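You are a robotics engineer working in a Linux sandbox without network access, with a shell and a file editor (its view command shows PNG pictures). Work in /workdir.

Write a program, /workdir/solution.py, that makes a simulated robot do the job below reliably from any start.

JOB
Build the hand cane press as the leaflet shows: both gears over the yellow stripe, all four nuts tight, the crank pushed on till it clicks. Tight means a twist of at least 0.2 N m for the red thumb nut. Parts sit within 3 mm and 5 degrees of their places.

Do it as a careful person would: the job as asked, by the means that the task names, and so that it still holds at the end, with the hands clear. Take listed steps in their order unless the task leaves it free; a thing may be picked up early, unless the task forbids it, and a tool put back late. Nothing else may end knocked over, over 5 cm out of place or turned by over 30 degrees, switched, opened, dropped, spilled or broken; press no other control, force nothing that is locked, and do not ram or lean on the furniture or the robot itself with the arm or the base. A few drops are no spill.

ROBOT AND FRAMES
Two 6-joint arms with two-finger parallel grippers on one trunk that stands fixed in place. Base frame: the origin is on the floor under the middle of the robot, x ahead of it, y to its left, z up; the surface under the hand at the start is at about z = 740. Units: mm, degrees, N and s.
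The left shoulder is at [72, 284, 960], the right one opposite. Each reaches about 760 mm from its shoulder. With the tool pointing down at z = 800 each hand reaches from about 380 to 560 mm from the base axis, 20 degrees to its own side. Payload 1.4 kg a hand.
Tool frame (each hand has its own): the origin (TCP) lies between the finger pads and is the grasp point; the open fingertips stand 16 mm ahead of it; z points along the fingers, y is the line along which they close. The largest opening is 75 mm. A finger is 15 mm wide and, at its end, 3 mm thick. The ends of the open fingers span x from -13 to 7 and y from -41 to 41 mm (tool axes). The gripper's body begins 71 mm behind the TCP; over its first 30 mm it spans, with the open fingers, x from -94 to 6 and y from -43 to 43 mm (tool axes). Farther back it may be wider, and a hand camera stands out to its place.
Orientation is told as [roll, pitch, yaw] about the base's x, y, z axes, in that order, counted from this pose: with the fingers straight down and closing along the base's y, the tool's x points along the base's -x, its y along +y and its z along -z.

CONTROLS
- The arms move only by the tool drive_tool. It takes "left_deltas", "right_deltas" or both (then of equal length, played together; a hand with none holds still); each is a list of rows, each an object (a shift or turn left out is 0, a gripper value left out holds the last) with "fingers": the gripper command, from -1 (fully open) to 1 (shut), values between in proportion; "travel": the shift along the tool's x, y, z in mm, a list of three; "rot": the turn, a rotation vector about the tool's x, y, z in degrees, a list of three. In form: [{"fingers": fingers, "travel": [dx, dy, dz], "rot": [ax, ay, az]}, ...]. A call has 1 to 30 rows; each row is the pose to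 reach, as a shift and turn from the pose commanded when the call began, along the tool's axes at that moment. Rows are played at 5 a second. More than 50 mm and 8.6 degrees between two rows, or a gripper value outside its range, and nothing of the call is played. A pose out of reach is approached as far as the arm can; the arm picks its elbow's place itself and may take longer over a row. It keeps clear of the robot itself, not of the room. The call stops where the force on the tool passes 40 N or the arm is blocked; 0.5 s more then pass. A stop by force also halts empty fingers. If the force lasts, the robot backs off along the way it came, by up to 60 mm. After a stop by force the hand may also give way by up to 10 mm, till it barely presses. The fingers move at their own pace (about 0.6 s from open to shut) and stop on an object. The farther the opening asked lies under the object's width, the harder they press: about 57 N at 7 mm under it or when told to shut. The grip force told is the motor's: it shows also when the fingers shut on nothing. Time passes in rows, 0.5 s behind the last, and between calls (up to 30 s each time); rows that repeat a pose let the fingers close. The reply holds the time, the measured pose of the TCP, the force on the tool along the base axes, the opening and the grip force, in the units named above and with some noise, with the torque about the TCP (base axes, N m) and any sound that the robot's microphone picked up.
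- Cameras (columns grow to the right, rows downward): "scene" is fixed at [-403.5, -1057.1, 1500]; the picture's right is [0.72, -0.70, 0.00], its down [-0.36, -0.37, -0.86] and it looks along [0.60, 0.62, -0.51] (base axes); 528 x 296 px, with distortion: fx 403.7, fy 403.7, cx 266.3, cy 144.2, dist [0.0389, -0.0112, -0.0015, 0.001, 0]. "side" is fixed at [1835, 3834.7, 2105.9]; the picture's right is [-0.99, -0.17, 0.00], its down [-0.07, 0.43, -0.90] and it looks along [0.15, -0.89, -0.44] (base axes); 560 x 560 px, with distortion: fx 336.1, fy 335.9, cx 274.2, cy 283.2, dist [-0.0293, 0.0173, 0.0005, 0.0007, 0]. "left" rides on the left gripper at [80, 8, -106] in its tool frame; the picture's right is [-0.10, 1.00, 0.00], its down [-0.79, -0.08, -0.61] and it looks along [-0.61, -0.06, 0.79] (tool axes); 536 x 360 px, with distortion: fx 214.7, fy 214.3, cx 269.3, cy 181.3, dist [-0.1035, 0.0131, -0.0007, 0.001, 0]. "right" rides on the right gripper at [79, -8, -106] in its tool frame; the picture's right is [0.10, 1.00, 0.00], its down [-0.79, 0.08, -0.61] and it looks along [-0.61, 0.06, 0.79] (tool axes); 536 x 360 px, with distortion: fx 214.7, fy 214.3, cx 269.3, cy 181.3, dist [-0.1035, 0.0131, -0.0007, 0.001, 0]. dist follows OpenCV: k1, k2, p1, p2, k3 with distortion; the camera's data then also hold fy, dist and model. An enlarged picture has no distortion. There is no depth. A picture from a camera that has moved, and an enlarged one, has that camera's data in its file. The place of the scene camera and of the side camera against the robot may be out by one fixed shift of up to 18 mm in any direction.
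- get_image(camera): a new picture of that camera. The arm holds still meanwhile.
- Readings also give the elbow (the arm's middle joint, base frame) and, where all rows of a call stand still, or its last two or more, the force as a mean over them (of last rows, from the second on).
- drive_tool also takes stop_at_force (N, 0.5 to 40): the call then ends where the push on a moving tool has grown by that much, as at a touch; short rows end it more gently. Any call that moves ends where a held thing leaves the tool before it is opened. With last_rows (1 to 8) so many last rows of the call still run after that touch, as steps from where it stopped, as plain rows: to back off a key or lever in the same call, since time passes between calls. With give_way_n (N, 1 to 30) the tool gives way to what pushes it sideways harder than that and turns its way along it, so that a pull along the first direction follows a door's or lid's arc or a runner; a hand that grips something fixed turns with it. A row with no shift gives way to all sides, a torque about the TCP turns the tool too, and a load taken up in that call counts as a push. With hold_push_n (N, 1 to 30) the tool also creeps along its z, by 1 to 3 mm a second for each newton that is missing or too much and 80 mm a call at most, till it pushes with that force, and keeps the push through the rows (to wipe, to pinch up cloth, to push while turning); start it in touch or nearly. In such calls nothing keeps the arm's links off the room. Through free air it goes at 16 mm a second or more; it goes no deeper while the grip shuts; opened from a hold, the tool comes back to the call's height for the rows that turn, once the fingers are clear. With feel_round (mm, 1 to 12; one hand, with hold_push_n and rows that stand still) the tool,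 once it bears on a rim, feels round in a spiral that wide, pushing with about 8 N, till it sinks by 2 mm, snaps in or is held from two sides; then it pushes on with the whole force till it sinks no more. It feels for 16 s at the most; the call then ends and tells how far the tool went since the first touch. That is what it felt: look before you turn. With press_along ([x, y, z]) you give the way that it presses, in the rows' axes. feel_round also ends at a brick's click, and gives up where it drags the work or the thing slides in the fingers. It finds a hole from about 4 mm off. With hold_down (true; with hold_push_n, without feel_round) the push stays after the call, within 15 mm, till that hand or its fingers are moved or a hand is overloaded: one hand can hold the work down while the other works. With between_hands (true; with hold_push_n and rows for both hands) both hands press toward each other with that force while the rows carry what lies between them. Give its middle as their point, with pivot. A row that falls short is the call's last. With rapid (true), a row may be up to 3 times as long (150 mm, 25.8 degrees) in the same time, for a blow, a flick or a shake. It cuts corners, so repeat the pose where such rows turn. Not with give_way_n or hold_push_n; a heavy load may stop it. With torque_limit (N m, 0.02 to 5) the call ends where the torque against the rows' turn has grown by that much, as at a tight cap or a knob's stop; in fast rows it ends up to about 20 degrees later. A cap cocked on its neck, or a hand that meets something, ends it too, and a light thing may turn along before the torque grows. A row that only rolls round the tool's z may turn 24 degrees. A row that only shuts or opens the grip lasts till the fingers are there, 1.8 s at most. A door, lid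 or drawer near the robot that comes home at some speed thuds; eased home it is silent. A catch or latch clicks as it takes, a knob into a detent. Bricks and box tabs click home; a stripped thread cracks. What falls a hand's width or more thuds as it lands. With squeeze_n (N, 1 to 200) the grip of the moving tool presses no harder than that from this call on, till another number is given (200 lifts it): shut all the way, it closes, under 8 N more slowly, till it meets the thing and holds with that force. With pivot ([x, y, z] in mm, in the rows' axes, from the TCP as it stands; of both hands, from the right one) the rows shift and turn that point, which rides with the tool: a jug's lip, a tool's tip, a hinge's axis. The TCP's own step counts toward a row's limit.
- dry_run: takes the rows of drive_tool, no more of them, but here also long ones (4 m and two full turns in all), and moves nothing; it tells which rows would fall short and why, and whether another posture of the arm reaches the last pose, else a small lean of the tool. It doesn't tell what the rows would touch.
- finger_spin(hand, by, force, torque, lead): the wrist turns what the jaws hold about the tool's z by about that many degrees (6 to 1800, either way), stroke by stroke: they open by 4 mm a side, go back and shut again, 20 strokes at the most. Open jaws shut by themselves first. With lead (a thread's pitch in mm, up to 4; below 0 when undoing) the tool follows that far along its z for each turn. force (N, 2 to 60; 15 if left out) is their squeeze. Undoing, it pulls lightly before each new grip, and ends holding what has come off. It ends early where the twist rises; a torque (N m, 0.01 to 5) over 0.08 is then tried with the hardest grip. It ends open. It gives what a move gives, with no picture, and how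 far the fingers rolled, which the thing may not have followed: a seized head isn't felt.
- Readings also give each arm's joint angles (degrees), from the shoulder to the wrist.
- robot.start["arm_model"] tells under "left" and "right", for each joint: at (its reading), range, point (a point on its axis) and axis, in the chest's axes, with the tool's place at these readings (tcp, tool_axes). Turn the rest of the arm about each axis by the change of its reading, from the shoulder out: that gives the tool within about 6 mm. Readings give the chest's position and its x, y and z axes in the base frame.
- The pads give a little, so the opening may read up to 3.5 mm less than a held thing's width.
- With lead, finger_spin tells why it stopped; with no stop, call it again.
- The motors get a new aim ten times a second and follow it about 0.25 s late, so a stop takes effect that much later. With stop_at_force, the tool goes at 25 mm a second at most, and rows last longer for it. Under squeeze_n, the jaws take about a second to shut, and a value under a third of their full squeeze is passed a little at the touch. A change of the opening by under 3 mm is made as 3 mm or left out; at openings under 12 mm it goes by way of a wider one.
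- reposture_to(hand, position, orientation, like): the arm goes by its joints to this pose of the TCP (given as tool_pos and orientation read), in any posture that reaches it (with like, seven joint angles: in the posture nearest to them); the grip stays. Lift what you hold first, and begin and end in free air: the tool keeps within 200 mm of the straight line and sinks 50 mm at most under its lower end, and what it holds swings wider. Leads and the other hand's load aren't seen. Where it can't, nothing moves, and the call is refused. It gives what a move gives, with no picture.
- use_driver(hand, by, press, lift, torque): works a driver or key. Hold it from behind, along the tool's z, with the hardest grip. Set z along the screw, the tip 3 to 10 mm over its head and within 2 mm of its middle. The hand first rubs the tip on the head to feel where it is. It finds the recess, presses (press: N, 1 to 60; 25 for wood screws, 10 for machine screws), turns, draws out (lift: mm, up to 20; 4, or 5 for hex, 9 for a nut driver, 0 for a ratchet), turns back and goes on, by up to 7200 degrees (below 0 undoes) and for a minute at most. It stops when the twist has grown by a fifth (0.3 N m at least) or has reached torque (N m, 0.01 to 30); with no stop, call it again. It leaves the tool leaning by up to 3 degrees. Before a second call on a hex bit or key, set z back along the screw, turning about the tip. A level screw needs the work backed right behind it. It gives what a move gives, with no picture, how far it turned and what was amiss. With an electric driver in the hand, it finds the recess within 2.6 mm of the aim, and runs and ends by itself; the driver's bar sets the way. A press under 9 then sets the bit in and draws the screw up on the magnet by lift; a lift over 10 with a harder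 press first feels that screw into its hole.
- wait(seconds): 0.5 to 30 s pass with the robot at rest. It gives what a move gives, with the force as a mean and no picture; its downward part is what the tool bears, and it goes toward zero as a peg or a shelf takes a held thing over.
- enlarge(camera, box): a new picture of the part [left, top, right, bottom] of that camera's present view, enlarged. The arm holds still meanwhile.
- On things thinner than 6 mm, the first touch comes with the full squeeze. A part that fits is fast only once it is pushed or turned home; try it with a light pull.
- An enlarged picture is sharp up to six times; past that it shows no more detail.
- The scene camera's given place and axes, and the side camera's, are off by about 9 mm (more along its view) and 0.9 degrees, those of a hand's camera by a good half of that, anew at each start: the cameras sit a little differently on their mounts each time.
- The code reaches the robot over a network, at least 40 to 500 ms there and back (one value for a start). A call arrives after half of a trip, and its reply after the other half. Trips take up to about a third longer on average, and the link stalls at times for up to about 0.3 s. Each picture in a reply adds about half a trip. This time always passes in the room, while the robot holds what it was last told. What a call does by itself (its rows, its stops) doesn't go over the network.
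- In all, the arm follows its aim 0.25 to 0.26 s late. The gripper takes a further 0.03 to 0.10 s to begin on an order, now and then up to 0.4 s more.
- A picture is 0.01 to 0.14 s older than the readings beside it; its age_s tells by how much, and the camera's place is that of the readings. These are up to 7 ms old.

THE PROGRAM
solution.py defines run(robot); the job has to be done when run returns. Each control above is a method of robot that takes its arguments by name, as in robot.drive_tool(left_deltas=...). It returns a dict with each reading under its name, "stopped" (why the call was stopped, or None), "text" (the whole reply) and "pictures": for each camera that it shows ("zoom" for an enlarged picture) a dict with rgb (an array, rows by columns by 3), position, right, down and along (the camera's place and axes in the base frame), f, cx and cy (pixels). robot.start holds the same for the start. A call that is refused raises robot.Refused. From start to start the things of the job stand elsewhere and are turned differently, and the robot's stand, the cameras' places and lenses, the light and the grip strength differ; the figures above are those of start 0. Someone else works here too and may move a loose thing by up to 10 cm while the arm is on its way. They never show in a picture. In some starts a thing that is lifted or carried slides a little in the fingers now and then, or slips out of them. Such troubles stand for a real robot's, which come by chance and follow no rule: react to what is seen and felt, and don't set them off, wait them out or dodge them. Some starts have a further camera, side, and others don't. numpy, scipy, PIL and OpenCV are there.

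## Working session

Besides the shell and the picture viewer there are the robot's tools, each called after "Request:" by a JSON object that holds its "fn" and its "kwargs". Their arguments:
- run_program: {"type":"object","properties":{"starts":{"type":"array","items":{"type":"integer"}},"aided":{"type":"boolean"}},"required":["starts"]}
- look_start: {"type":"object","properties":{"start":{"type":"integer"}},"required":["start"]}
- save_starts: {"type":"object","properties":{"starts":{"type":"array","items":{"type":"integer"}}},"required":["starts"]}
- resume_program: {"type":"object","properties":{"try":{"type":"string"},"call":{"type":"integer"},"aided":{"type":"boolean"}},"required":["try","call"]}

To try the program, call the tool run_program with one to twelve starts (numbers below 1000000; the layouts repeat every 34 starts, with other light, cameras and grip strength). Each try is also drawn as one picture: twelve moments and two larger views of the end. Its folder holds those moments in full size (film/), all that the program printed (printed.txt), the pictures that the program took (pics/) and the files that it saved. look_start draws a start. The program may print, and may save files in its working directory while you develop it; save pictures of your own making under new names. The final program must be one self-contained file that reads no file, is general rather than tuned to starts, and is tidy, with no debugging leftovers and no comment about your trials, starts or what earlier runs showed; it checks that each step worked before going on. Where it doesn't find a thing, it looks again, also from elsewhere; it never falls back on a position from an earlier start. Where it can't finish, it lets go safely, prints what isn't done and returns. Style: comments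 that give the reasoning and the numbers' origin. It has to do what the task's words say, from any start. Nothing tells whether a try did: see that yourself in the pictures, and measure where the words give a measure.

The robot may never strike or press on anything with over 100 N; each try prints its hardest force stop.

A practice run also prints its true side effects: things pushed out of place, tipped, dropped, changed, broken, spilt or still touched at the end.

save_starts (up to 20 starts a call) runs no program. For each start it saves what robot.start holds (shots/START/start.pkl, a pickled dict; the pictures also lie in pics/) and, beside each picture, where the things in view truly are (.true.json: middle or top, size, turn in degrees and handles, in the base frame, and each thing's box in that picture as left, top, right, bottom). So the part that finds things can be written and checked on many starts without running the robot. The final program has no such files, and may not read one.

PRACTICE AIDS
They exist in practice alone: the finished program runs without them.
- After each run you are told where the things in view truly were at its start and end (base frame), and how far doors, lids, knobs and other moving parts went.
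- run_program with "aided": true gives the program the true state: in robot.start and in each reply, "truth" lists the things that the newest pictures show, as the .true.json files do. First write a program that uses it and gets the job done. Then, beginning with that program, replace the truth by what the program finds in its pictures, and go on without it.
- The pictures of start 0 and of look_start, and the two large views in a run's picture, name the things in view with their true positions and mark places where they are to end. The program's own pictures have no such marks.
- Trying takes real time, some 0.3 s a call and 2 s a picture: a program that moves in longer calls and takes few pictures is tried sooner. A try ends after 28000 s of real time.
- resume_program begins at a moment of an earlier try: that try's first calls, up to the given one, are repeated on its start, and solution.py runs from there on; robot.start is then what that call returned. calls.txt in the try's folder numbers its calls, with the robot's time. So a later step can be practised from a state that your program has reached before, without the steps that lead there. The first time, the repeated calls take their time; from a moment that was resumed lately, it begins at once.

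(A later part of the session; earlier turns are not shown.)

```bash
cd /workdir; cat src/85_plan.py src/90_bench.py
```

```text
# ----------------------------------------------------------------------------
# Planning: which hand takes a part how, and where it is put down on the way
# ----------------------------------------------------------------------------
HOVER = 60.0      # above a grip, the fingertips then clear the tallest loose part
CRADLES = Shape(mirrored([box((56, 68), (-18, 18), (-32, 0))], 'x'), pitch=10)


def strain(q):
    """The cost of a posture: it grows toward the joints' limits."""
    s = slack(q)
    return np.where(s > 4, (np.maximum(14 - s, 0) / 5) ** 2, np.inf)


def tightness(clearance):
    return np.where(clearance > 0, 4 * (1 - clearance / AMPLE) ** 2, np.inf)


def lifted(tools, mm):
    """Tool poses raised by so many mm, in the plane of the pads so that they slide off what they held."""
    out = np.array(tools)
    y = out[..., :3, 1]
    out[..., :3, 3] += mm * unit(UP - y[..., 2:] * y)
    return out


class World:
    """What is known to lie where."""

    def __init__(self, press, ground):
        self.press, self.ground, self.parts, self.fixtures = press, ground, [], []

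    def solids(self, *without, press=None):
        press = self.press if press is None else press
        return ([(FRAME, press)] + self.fixtures +
                [(p.kind.shape, press @ p.pose if p.fitted else p.pose) for p in self.parts if p not in without])

    def hovering(self, kind, T):
        """How far a part at pose T would be above its rest on the table, a board or (5 mm higher) cradles."""
        corners = apply(T, kind.shape.corners)
        return (corners[:, 2] - self.ground.height(corners)).min() - 5 * (kind in (SHORT, LONG))

    def clearance(self, side, tools, openings, solids, load=None, spare=0.0):
        """Of the hand and forearm at each tool pose, and of the points (tool axes) of what it holds.

        It is reckoned up to AMPLE + spare.
        """
        q = joints(side, tools)
        reach, height = wrist_point(q)
        wrist = shoulder(side) + rot('z', q[:, 0])[..., 0] * (reach[:, None] + 20) + UP * height[:, None]
        knuckle = tools[:, :3, 3] - HAND * tools[:, :3, 2] - TCP_OFF_AXIS * tools[:, :3, 0]
        points, margins = [hand_points(tools, openings), np.stack([wrist, knuckle], 1)], [HAND_SAMPLES[:, 3], [48, 48]]
        if load is not None:
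            points.append(load @ tools[:, :3, :3].transpose(0, 2, 1) + tools[:, None, :3, 3])
            margins.append(np.full(len(load), 3))
        points, margins = np.concatenate(points, 1).astype(np.float32), np.concatenate(margins)
        out = room(points, margins + spare, solids) + spare
        rows, columns = np.nonzero(points[..., 2] - margins < TABLE_Z + BOARD + AMPLE + spare)
        low = points[rows, columns]
        # A fingertip that brushes the table does no harm, so less room is wanted there.
        np.minimum.at(out, rows, 3 * (low[:, 2] - margins[columns] - self.ground.height(low)))
        # The leaflet leans back by about a third of its height.
        some = points[:, ::7]
        return np.minimum(out, (25 + 0.35 * (some[..., 2] - TABLE_Z) - self.ground.beyond(some)).min(1))

    def reach_costs(self, side, kind, T):
        """The cost of each grip on a part at rest at pose T (or a stack of poses), whatever is in the way."""
        tools = T[..., None, None, :, :] @ kind.grips
        cost = np.full(tools.shape[:-2], np.inf)
        down = (tools[..., 2, 2] < -0.15) & (np.abs(tools[..., 2, 1]) < 0.9)
        tools = tools[down]
        cost[down] = (np.maximum(strain(joints(side, tools)), strain(joints(side, lifted(tools, HOVER))))
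                      + (1 + tools[:, 2, 2]) ** 2 * 4)
        return cost

    def table_costs(self, side, kind, T, solids, wanted=True):
        """As reach_costs for the wanted grips, with the solids and the table in the way."""
        cost = np.where(np.reshape(wanted, (-1, 1)), self.reach_costs(side, kind, T), np.inf)
        for mm in (0, 25, HOVER):
            i, j = np.nonzero(cost < np.inf)
            if len(i):
                tight = tightness(self.clearance(side, lifted(T @ kind.grips[i, j], mm), kind.widths[i] + 2 * PLAY, solids))
                cost[i, j] += tight if mm == 0 else 0.2 * tight
        return cost

    def place_costs(self, side, place, press):
        """The cost of each grip for fitting a part, and how far above its place the hand has to let go."""
        kind, solids = place.kind, [(FRAME, press)] + [(p.kind.shape, press @ p.pose) for p in self.parts if p.fitted]
        corners = [*place.way, place.pose]
        poses = corners[:1] + [T for a, b in zip(corners, corners[1:]) for T in line(a, b, 5 if place.drop > 10 else 15, 5)]
        cost = np.zeros(kind.grips.shape[:2])
        drop, going = np.full(cost.shape, np.inf), np.ones(cost.shape, bool)
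        if kind is CRANK:    # it is pushed on by its hub; the farther the wrist is off the shaft's line, the more it bends
            going = (norm(kind.grips[..., 1:3, 3]) < 10) & (np.abs(kind.grips[..., 0, 1]) < 0.5)
            cost = (norm((kind.grips @ (-TCP_OFF_AXIS, 0, -HAND, 1))[..., 1:3]) / 60) ** 2 + angle(place.pose[:3, 2], UP) / 15
        for T in poses:
            i, j = np.nonzero(going)
            tools, offset = press @ T @ kind.grips[i, j], T[:3, 3] - place.pose[:3, 3]
            here = strain(joints(side, tools)) + np.where(tools[:, 2, 2] < 0.1, 0, np.inf)
            ok = here < np.inf
            if ok.any():
                here[ok] += tightness(self.clearance(side, tools[ok], kind.widths[i[ok]] + 7, solids) + 0.5)
            ok = here < (np.where(norm(offset) < place.drop, 2 + cost[i, j], np.inf) if place.drop > 10 else np.inf)
            going[i, j] = ok
            cost[i[ok], j[ok]], drop[i[ok], j[ok]] = np.maximum(cost[i, j], here)[ok], norm(offset)
        if kind is NUT:      # held nearly upright, it doesn't swivel when it bears on the stud
            cost = cost + 12 * (1 + kind.grips[..., 2, 2])
        return np.where(drop <= place.drop + 0.1, cost + drop / 15, np.inf), drop

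    def strokes(self, side, place, grip):
        """For every 5 degrees that a grip on a nut is turned clockwise, how much farther the hand can turn from there."""
        tools = self.press @ place.pose @ turn('z', -np.arange(0, 360, 5)) @ grip
        free = (slack(joints(side, tools)) > 5) & (slack(joints(side, shift(z=35) @ tools)) > 1)
        if free.any():
            free[free] = self.clearance(side, shift(z=3) @ tools[free], 42, self.solids(place.part)) > 0
        # A step must also be a short one for the wrist, which can't pass from one end of its roll to the other.
        q = joints(side, tools)
        free &= np.roll(free, -1) & (np.abs(np.roll(q, -1, axis=0) - q).max(1) < 20)
        return 5 * np.cumprod([np.roll(free, -k) for k in range(46)], axis=0).sum(0)

    def free_spots(self, kind, solids):
        """Level spots well inside the table's edge that are clear of the solids: (cost, place), the best first."""
        ground, radius = self.ground, kind.shape.radius
        spots = ground.cells[::5, ::5].reshape(-1, 3).copy()
        spots = spots[(ground.within(ground.table, spots) > radius + 15) & (ground.beyond(spots) < -radius)
                      & (np.abs(ground.on_board(spots)) > min(radius, 55) + 3)]
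        spots[:, 2] = ground.height(spots)
        clear = np.min([shape.distance(apply(inv(T), spots + (0, 0, z))) for shape, T in solids for z in (5, 25)], axis=0) - radius
        cost = (np.maximum(55 - clear, 0) / 20) ** 2 + (norm(spots[:, :2] - (400, 0)) / 250) ** 2
        found = []
        for k in np.argsort(cost):
            if clear[k] > 6 and len(found) < 16 and all(norm(spots[k] - other) > 40 for _, other in found):
                found.append((cost[k], spots[k]))
        return found

    def stopover(self, part, starts, ends, keep_out=()):
        """Where to put a part down so that a hand can take it to its place from there.

        starts and ends: for each side, the costs of the grips for taking it now and for fitting it. If no
        one stop will do, it is brought more upright. Returns (cost, side, pose, that side's grip costs there).
        """
        kind, solids = part.kind, self.solids(part) + list(keep_out)
        rests = kind.flat[::1 if len(kind.twins) > 4 else 3]
        spots = self.free_spots(kind, solids)
        if not spots:
            return None
        poses = np.array([pose(spot - R @ kind.shape.middle * (1, 1, 0) - UP * kind.lowest(R), R) for _, spot in spots for R in rests])
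        upright = (poses[:, None] @ kind.twins)[..., 2, 2].max(1)
        extra = np.repeat([cost for cost, _ in spots], len(rests)) + 3 * (1 - upright)
        first = {side: cost.min(1) + kind.grip_costs for side, cost in starts.items()}
        last = {side: cost.min(1) + kind.grip_costs for side, cost in ends.items()}

        def total(there):
            down = np.min([(first[side] + there[side].min(-1)).min(-1) for side in there], axis=0)
            onward = np.min([(last[side] + there[side].min(-1)).min(-1) for side in there], axis=0)
            return down + np.minimum(onward, 60)

        bounds = extra + np.concatenate([total({side: self.reach_costs(side, kind, some) for side in starts})
                                         for some in np.array_split(poses, len(poses) // 40 + 1)])
        best, tried = (np.inf,), np.zeros(len(spots))
        for k in np.argsort(bounds):
            if bounds[k] > best[0] - 3 or tried.sum() >= 30:
                break
            if tried[k // len(rests)] < 4:
                tried[k // len(rests)] += 1
                there = {side: self.table_costs(side, kind, poses[k], solids, np.minimum(first[side], last[side]) < np.inf)
                         for side in starts}
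                if extra[k] + total(there) < best[0]:
                    side = min(there, key=lambda side: (first[side] + there[side].min(1)).min())
                    best = (extra[k] + total(there), side, poses[k], there[side])
        return best if best[0] < np.inf else None


# ----------------------------------------------------------------------------
# Getting about, and getting to know the bench
# ----------------------------------------------------------------------------
class Unfinished(Exception):
    """A step could not be done."""


def folded(side, yaw):
    """A posture with the hand drawn in, high above the table; yaw counts outward."""
    return np.array([yaw * side, -8, 92, 78, 0, 0.0])


def seek_frame(picture, point):
    """The best (pose, score) for the press frame, turned any way, along the line of sight to a point."""
    poses = np.array([pose(picture.eye + k * (point - picture.eye) - 50 * UP, rot('z', a))
                      for a in range(-180, 180, 6) for k in np.geomspace(0.75, 1.33, 9)])
    fits = [fit(picture, FRAME, T, springs(30, 6), (24, 16, 10, 6), 'green', most=200)
            for T in guesses(picture, FRAME, 'green', poses, 0.5, 10, 0.04)]
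    T = max(fits, key=lambda found: found[1])[0]
    return max([fit(picture, FRAME, T @ twin, springs(30, 6), (10, 6, 4), 'green')[:2] for twin in HALF_TURN],
               key=lambda found: found[1])


class Bench:
    """Both hands, and what they have seen."""
    FRAME_MET = 0.55      # share of the frame's edges that a true fit meets

    def __init__(self, robot):
        self.robot, self.hands = robot, {side: Hand(robot, name) for name, side in SIDES.items()}
        self.world = None
        self.stands, self.sightings = [], []      # where the frame has stood; (hand, readings, stand, frame in the camera)

    # -- getting about -------------------------------------------------------
    def travel(self, hand, q, opening=None):
        """To posture q, over the lowest arch that is clear; the other hand gets out of the way first."""
        other = self.hands[-hand.side]
        if np.abs(other.q - folded(other.side, 20)).max() > 6:
            self.arch(other, folded(other.side, 20))
        return self.arch(hand, q, opening)

    def arch(self, hand, q, opening=None):
        start, world, best = hand.q, self.world, (-np.inf, None)
        level = max(wrist_point(start)[1], wrist_point(q)[1])
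        load = None if hand.part is None else apply(hand.held, hand.part.kind.shape.skin[::4])
        for height in [-np.inf, level] + [h for h in (130, 180, 230, 280, 330, 380) if h > level + 20]:
            corners = [start, raised(start, height), raised((start + q) / 2, height), raised(q, height), q]
            path = np.vstack([np.linspace(a, b, int(np.abs(b - a).max() / 2.5) + 2)[1:] for a, b in zip(corners, corners[1:])])
            tools = forward(hand.side, path)
            if world is None or world.ground is None:
                spare = min(height - 200, 0)      # with the wrist this high the hand clears the press
            else:
                # The arm trails its aim and cuts corners, so away from the ends it needs more room.
                way = np.cumsum(norm(np.diff(np.vstack([hand.tool[:3, 3], tools[:, :3, 3]]), axis=0)))
                wanted = np.minimum(0.25 * np.minimum(way, way[-1] - way) - 3, 22)
                spare = (world.clearance(hand.side, tools, max(hand.opening, opening or 0), world.solids(hand.part), load, 16)
                         - wanted).min()
            if spare > best[0] + 1:
                best = (spare, corners[1:])
            if spare >= 0:
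                break
        corners = [c for c, last in zip(best[1], [start] + best[1]) if np.abs(c - last).max() > 0.1] or [q]
        return hand.play(corners[:-1] + [q + DEADBAND * np.sign(q - ([start] + corners)[-2])], opening)

    def viewpoint(self, hand, point, distance, heading, dip, roll=0, off=16):
        """The posture nearest to looking at a point from so far along this heading and dip, or None.

        The point then shows off degrees from the tool's z, where the fingers don't hide it.
        """
        a, e, d = [v.ravel() for v in np.meshgrid(np.arange(-100, 101, 10), np.arange(15, 86, 5),
                                                  distance * np.array([0.8, 1, 1.2, 1.45, 1.75]))]
        aim = rot('z', a) @ rot('y', e)
        tools = np.tile(np.eye(4), (len(a), 1, 1))
        tools[:, :3, :3] = aim @ rot('x', roll) @ rot('y', off - 90) @ TOOL_DOWN
        tools[:, :3, 3] = point - d[:, None] * aim[..., 0] - tools[:, :3, :3] @ hand.mount[:3, 3]
        q = joints(hand.side, tools)
        ends = np.array([(0, 45, 16), (0, -45, 16), *box((0, -94), (-65, 65), [-58]), (95, 0, -106), (-44, 0, -200)])
        ends = ends @ tools[:, :3, :3].transpose(0, 2, 1) + tools[:, None, :3, 3]
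        local, bench = apply(inv(self.world.press), ends), apply(inv(self.stands[0]), ends)
        over_press = (np.abs(local[..., 0]) < 170) & (np.abs(local[..., 1]) < 150)
        # High over the loose parts and higher over the press; short of the leaflet, the trunk and the other arm.
        free = ((ends[..., 2] > TABLE_Z + np.where(over_press, 235, 140)) & (bench[..., 1] < 40) & (ends[..., 0] > 170)).all(1)
        free &= (slack(q) > 8) & (tools[:, 1, 3] * hand.side > -120)
        cost = np.where(free, ((a - heading) / 25) ** 2 + ((e - dip) / 10) ** 2 + (np.log(d / distance) / 0.15) ** 2, np.inf)
        return q[cost.argmin()] if free.any() else None

    # -- the frame as a gauge for the arms -------------------------------------
    def sight_frame(self, hand, picture, T, score):
        """Notes a sighting; then fits the arms' joint offsets and the frame's stands to all sightings."""
        if score < self.FRAME_MET:
            return False
        if not self.stands:
            self.stands.append(T)
        self.sightings.append((hand.side, hand.read_q, len(self.stands) - 1, inv(picture.camera) @ T))

        def unpack(p):
            return {1: p[:6], -1: p[6:12]}, [pose((x, y, TABLE_Z), rot('z', a)) for x, y, a in p[12:].reshape(-1, 3)]

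        def misfit(p):
            offsets, stands = unpack(p)
            # A sighting is good to about 1.5 mm and 0.3 degrees; the offsets are some 2 degrees.
            return np.concatenate([gap(stands[k], forward(side, q + offsets[side] + sag(q)) @ self.hands[side].mount @ C)
                                   / np.repeat((1.5, 0.3), 3) for side, q, k, C in self.sightings] + [p[:12] / 2])

        start = np.concatenate([self.hands[1].offsets, self.hands[-1].offsets] +
                               [(*S[:2, 3], np.degrees(np.arctan2(S[1, 0], S[0, 0]))) for S in self.stands])
        offsets, self.stands = unpack(least_squares(misfit, start, loss='soft_l1', f_scale=2).x)
        for side, offset in offsets.items():
            self.hands[side].offsets = offset
        self.world = self.world or World(None, None)
        self.world.press = self.stands[-1]
        return True

    def view_frame(self, hand, turned, dip, roll):
        """Sights the frame from the front, turned by so many degrees toward the hand's own side."""
        press = self.world.press
        middle, front = apply(press, 70 * UP), np.degrees(np.arctan2(press[1, 1], press[0, 1]))
        q = self.viewpoint(hand, middle, 300, front - turned * hand.side, dip, roll, 22)
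        if q is None or not self.travel(hand, q, WIDEST):
            return False
        picture = hand.look(apply(press, FRAME.probes), 25)
        T = guesses(picture, FRAME, 'green', press[None], 0.4, 1, 0.04)[0]
        T, score, _ = fit(picture, FRAME, T, springs(30, 6), (24, 16, 10, 6, 4), 'green')
        return self.sight_frame(hand, picture, T, score) or self.sight_frame(hand, picture, *seek_frame(picture, middle))

    def get_bearings(self):
        hands = list(self.hands.values())
        for hand in hands:
            hand.resync()
        drive_both(hands, [[folded(hand.side, -15)] for hand in hands], (WIDEST, WIDEST))
        for hand in hands:
            hand.find_mount()
        for yaw, hand in itertools.product((-15, -40, 10), hands):
            if self.stands:
                break
            self.travel(hand, folded(hand.side, yaw))
            picture = hand.look()
            stats, middles = cv2.connectedComponentsWithStats((picture.colour('green') > 0.5).astype(np.uint8))[2:]
            points = picture.on_level(middles[1:], TABLE_Z + 50)
            areas = stats[1:, 4] * (norm(points[:, :2]) < 950) * (points[:, 0] > 150)      # within the arms' reach
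            for k in np.argsort(-areas)[:2]:
                if areas[k] > 100 and not self.stands:
                    close = hand.look(points[k], 160)
                    self.sight_frame(hand, close, *seek_frame(close, points[k]))
        if not self.stands:
            raise Unfinished('the press frame was not found')
        for hand in hands[::-1]:
            # Views that differ in every joint, so that each offset shows.
            seen = [self.view_frame(hand, *view) for view in ((0, 30, 0), (20, 50, 60), (35, 55, -60), (70, 35, 0), (20, 65, 0))]
            if not any(seen):
                raise Unfinished(f'the {hand.name} camera could not make out the press frame')

    # -- the loose parts -------------------------------------------------------
    def overview(self, hand, point, turned=0, distance=310, margin=160):
        """A picture of the table round a point, or None if the hand can't get a view of it."""
        toward = point - shoulder(hand.side)
        q = self.viewpoint(hand, point, distance, np.degrees(np.arctan2(toward[1], toward[0])) + turned, 65, 0, 14)
        return hand.look(point, margin) if q is not None and self.travel(hand, q, WIDEST) else None

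    def balance(self, hand, picture):
        """Sets a camera's gains by the table top in front of the frame."""
        points = apply(self.stands[0], box(range(-60, 61, 10), range(-200, -94, 10), [0]))
        points = points[picture.shows(points)]
        if len(points) > 20:
            shade = np.median(sample(picture.rgb, picture.project(points)[0][None])[0], axis=0)
            # A saturated channel tells nothing; green is the last to get there but blue.
            hand.gains[:] = TABLE_RGB / shade if shade.max() < 240 else TABLE_RGB[1] / shade[1]

    def tour(self, turned=0, distance=310):
        pictures = []
        for side, hand in self.hands.items():
            for x, y in ((50, -170), (200, -160), (360, -160), (360, 10), (200, 10)):
                picture = self.overview(hand, apply(self.stands[0], (-side * x, y, BOARD)), turned * side, distance)
                if picture is not None:
                    pictures.append(picture)
                    if x < 100 and len(self.stands) == 1:
                        self.balance(hand, picture)
        return pictures

    def note_parts(self, pictures):
        """Adds to the world the missing parts that the pictures show."""
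        world = self.world
        known = [Part(p.kind, world.press @ p.pose if p.fitted else p.pose) for p in world.parts]
        found = find_parts(pictures, world.ground, world.press, known)
        for part in found:
            part.pose = shift(z=-world.hovering(part.kind, part.pose)) @ part.pose
            if part.kind in (SHORT, LONG):
                world.fixtures.append((CRADLES, part.pose))
        world.parts += found
        return found

    def survey(self):
        pictures = self.tour()
        self.world.ground = Ground(pictures, self.stands[0])
        self.note_parts(pictures)
        if len(self.world.parts) < sum(kind.count for kind in KINDS):
            self.note_parts(self.tour(25, 260))
```

```bash
cd /workdir; cat src/92_handle.py
```

```text
# ----------------------------------------------------------------------------
# Taking parts up and putting them down
# ----------------------------------------------------------------------------
class Handler(Bench):
    def relocate(self, picture, part, thorough):
        """Corrects a loose part's pose by a picture; False if it isn't there."""
        kind, screens = part.kind, [(shape, T, 1.0) for shape, T in self.world.solids(part) if shape is not CRADLES]
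        if not picture.shows(part.middle[None])[0] and not thorough:
            return False
        # From another posture the arm's errors shift things by up to 15 mm.
        T = guesses(picture, kind.shape, kind.colour, part.pose[None], 15 / kind.shape.radius, 1, 0.06)[0]
        ray = T[:3, 3] - picture.eye
        T[:3, 3] -= ray * self.world.hovering(kind, T) / ray[2]
        T = refine(picture, kind, T, springs((10, 10, 3), 6 if kind.leans else (0.6, 0.6, 6)), 4, screens)
        score, share = likeness(picture, kind, T, screens)
        if thorough and score < kind.sure + 0.05 and kind not in (SHORT, LONG):
            rival, other = recognise(picture, kind, picture.project(part.middle)[0], screens)
            if rival > score + 0.02:
                score, T = rival, other
        if score < kind.sure - (0.17 if thorough else 0.05) or share < 0.3:
            return False
        part.rise = self.world.hovering(kind, T)
        part.pose = shift(z=-part.rise) @ T
        return True

    def inspect(self, hand, part):
        """A close look at a part and its neighbours. If the part has gone, it is struck off."""
        world = self.world
        near = [p for p in world.parts if p is not part and not p.fitted and p.kind not in (SHORT, LONG)
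                and norm(p.middle - part.middle) < 45 + p.kind.shape.radius + min(part.kind.shape.radius, 30)]
        if near:
            picture = hand.look(np.vstack([apply(p.pose, p.kind.shape.probes) for p in near]), 15)
            for other in near:
                self.relocate(picture, other, False)
        if self.relocate(hand.look(apply(part.pose, part.kind.shape.probes), 24), part, True):
            return True
        world.parts.remove(part)
        self.search(part.middle)
        return False

    def search(self, point):
        """Looks for missing parts round a point, first with the hand that is nearer."""
        side = 1 if point[1] > 0 else -1
        for hand, turned in ((self.hands[side], 0), (self.hands[side], 30 * side), (self.hands[-side], 0)):
            picture = self.overview(hand, point, turned, margin=170)
            if picture is not None and self.note_parts([picture]):
                return True
        return False

    def take(self, part, side, onward):
        """Picks a part up. onward: what each grip, on each twin, will cost later. Returns the grip and twin."""
        hand, kind, world = self.hands[side], part.kind, self.world
        later = onward.min(1) + kind.grip_costs
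        for looks in range(4):
            tools = part.pose @ kind.grips
            costs = world.table_costs(side, kind, part.pose, world.solids(part), later < np.inf) + later[:, None]
            if looks:
                costs += (3 - np.einsum('ijkl,kl->ij', tools[..., :3, :3], hand.tool[:3, :3])) * 4      # rather stay as it is
            if costs.min() == np.inf:
                return None
            i, j = np.unravel_index(costs.argmin(), costs.shape)
            tool, step = tools[i, j], gap(hand.tool, lifted(tools[i, j], HOVER))
            if looks and norm(step[:3]) < 25 and norm(step[3:]) < 20 or looks == 3:
                break
            if not self.travel(hand, joints(side, lifted(tool, HOVER)), WIDEST) or not self.inspect(hand, part):
                return None
        # The fingers go down halfway between the part and its neighbours.
        openings = np.minimum(kind.widths[i] + 2 * PLAY + np.arange(0, 15, 2), WIDEST)
        clear = world.clearance(side, np.tile(tool, (len(openings), 1, 1)), openings, world.solids(part))
        opening = openings[np.minimum(clear + 1.5, (openings - kind.widths[i]) / 2).argmax()]
        tool, seen = shift(z=part.rise) @ tool, shift(z=part.rise) @ part.pose
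        hand.glide(lifted(tool, HOVER), opening=opening)
        down = hand.glide(tool, 10) and hand.settle(tool, 2.5, 2) < 4
        if down:
            hand.grip(0)
        if not down or not -5 < hand.opening - kind.widths[i] < 4.5:
            hand.grip(opening)
            hand.glide(lifted(hand.tool, HOVER), 10)
            return None
        j = onward[i].argmin()
        hand.part, hand.width, hand.weight = part, hand.opening, kind.weight
        hand.held = inv(hand.tool) @ seen @ kind.twins[costs[i].argmin()] @ inv(kind.twins[j])
        hand.held = hand.squared(hand.held, inv(kind.grips[i, j]))
        hand.glide(shift(z=HOVER) @ hand.tool, 12)
        return (i, j) if self.check_hold(hand) else None

    def check_hold(self, hand, press=None):
        """Looks how the part lies in the fingers. If it has left them, looks where it went."""
        part = hand.part
        kind, T = part.kind, hand.tool @ hand.held
        if hand.opening > hand.width - 2.5:
            picture = hand.look(apply(T, kind.shape.probes), 8)
            tool = hand.tool
            T = tool @ hand.held
            # The pads fix it across them; along them it may slide and swing.
            stiffness = springs((3, 0.7, 3), 6 if kind is NUT else (1.5, 6, 1.5), tool[:3, :3])
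            screens = [(shape, S, 1.0) for shape, S in self.world.solids(part, press=press) if shape is not CRADLES]
            for mm in (3, 8):
                found = refine(picture, kind, T, stiffness, mm, screens)
                if likeness(picture, kind, found, screens)[0] > 0.3:      # glare may spoil the colour
                    if kind is NUT:      # how its ribs stand is of no account
                        found[:3, :3] = least_turn(T[:3, 2], found[:3, 2]) @ T[:3, :3]
                    hand.held = inv(tool) @ found
                    break
            return True
        hand.part, hand.weight = None, 0.0
        self.world.parts.remove(part)
        self.search(np.r_[T[:2, 3], TABLE_Z + BOARD])
        return False

    def let_go(self, hand, play=PLAY):
        hand.relax()
        hand.grip(min(hand.width + 2 + 2 * play, WIDEST))
        hand.part = None

    def put_down(self, hand, T):
        """Sets the held part on the table at pose T."""
        part = hand.part
        if not (self.travel(hand, joints(hand.side, shift(z=HOVER) @ T @ inv(hand.held))) and self.check_hold(hand)):
            return
        tool = T @ inv(hand.held)
        hand.glide(shift(z=3) @ tool, 10)
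        hand.weight = 0.0
        hand.glide(shift(z=-3) @ tool)      # a little too low, so that it surely rests
        part.pose = hand.tool @ hand.held
        self.let_go(hand)
        hand.glide(lifted(tool, HOVER), 12)

    def move(self, part, ends, keep_out=()):
        """Carries a part to a spot from which it is better taken; False if there is no way to."""
        world = self.world
        starts = {side: world.table_costs(side, part.kind, part.pose, world.solids(part)) for side in self.hands}
        stop = world.stopover(part, starts, ends, keep_out)
        if stop is None:
            return False
        _, side, T, there = stop
        if self.take(part, side, there):
            self.put_down(self.hands[side], T)
        return True

    # -- drawing the frame near --------------------------------------------------
    def draw_near(self, places):
        """Slides the frame along the lane between the boards, to where both hands can reach into it."""
        world, bench = self.world, self.world.press
        ways = np.arange(0, 181, 5)
        middles = apply(bench, ways[:, None] * -Y_AXIS)
        way = ways[(middles[:, 0] > 427) & (world.ground.within(world.ground.table, middles) > 70)].max(initial=0)
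        if way < 15:
            return
        goal, lane = bench @ shift(y=-way), Shape([box((-108, 108), (-88 - way, 0), (0, 50))], pitch=40)
        for _ in range(10):
            blocking = [p for p in world.parts if lane.distance(apply(inv(bench) @ p.pose, p.kind.shape.corners)).min() < 0]
            if not any(self.move(p, {side: world.place_costs(side, places[p.kind], goal)[0] for side in self.hands},
                                 [(lane, bench), (FRAME, goal)]) for p in blocking):
                break
        for splay in (12, 18, 15):
            if norm(gap(world.press, goal)[:3]) < 15:
                break
            self.drag(goal, splay)
            self.stands.append(world.press)
            seen = [self.view_frame(hand, *view) for hand in self.hands.values() for view in ((20, 50, 0), (60, 45, 0))]
            if not any(seen):
                raise Unfinished('the press frame was lost from sight')

    def drag(self, goal, splay):
        """Each hand pinches a pier, the low pillar at the front of a cheek, and they draw the frame to the goal.

        The hands point inward by splay degrees, or they would be too close to each other.
        """
        world, start, hands = self.world, self.world.press, list(self.hands.values())
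        grips, stands = [], np.array([start, *line(start, goal, 30, 5)])
        for hand in hands:
            across = rot('z', -hand.side * splay) @ X_AXIS
            options = np.array([T for T, _, _ in pinches((-hand.side * CHEEK_X, -60, 62), across, -UP, 15, range(20, 71, 5), [0])])
            tools = stands[:, None] @ options
            costs = strain(joints(hand.side, tools)).max(0) + tightness(world.clearance(hand.side, tools[0], 42, world.solids()))
            if costs.min() == np.inf:
                return
            grips.append(options[costs.argmin()])
        arrived = []
        for hand, grip in zip(hands, grips):
            self.arch(hand, joints(hand.side, start @ grip @ shift(z=-60)), 50)
            picture = hand.look(apply(start, FRAME.probes))
            seen = fit(picture, FRAME, start, springs(6, 1), (16, 10, 6, 4), 'green')[0]
            arrived.append(hand.glide(seen @ grip, 12, 42) and norm(gap(hand.tool, seen @ grip)[:3]) < 5)
        if all(arrived):
            for hand in hands:
                hand.grip(0)
            self.pull(hands, goal)
        drive_both(hands, [[hand.q] * 3 for hand in hands], (44, 44))
        drive_both(hands, [hand.led(hand.straight(hand.tool, shift(z=30) @ hand.tool @ shift(z=-50), 15)) for hand in hands])

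    def pull(self, hands, goal):
        aim = self.world.press
        grips = [inv(aim) @ hand.tool for hand in hands]
        pinched, leads = np.array([grip[:3, 3] for grip in grips]), np.zeros((2, 3))
        for _ in range(int(norm(gap(aim, goal)[:3]) / 12) + 10):
            # The arms give some 25 mm before the frame slides, so each aim leads by what its hand has lagged.
            # Across the lane they share one lead, so that they don't work against each other.
            lags = apply(inv(aim), [hand.tool[:3, 3] for hand in hands]) - pinched
            lags[:, 0], lags[:, 2] = lags[:, 0].mean(), 0
            if np.allclose(aim, goal) and norm(lags).max() < 4 or norm(leads).max() > 55:
                break
            leads, aim = leads - 0.6 * lags, line(aim, goal, 12, 2)[0]
            if not drive_both(hands, [[joints(hand.side, aim @ shift(*lead) @ grip)] for hand, grip, lead in zip(hands, grips, leads)]):
                break
        # The arms must stop pulling before the fingers open, or they would spring away.
        drive_both(hands, [[hand.q] * 2 for hand in hands])
        tools = np.array([hand.tool[:3, 3] for hand in hands])
        across, before = tools[1] - tools[0], pinched[1] - pinched[0]
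        R = rot('z', np.degrees(np.arctan2(across[1], across[0]) - np.arctan2(before[1], before[0])))
        self.world.press = pose(np.r_[(tools.mean(0) - R @ pinched.mean(0))[:2], TABLE_Z], R)
```

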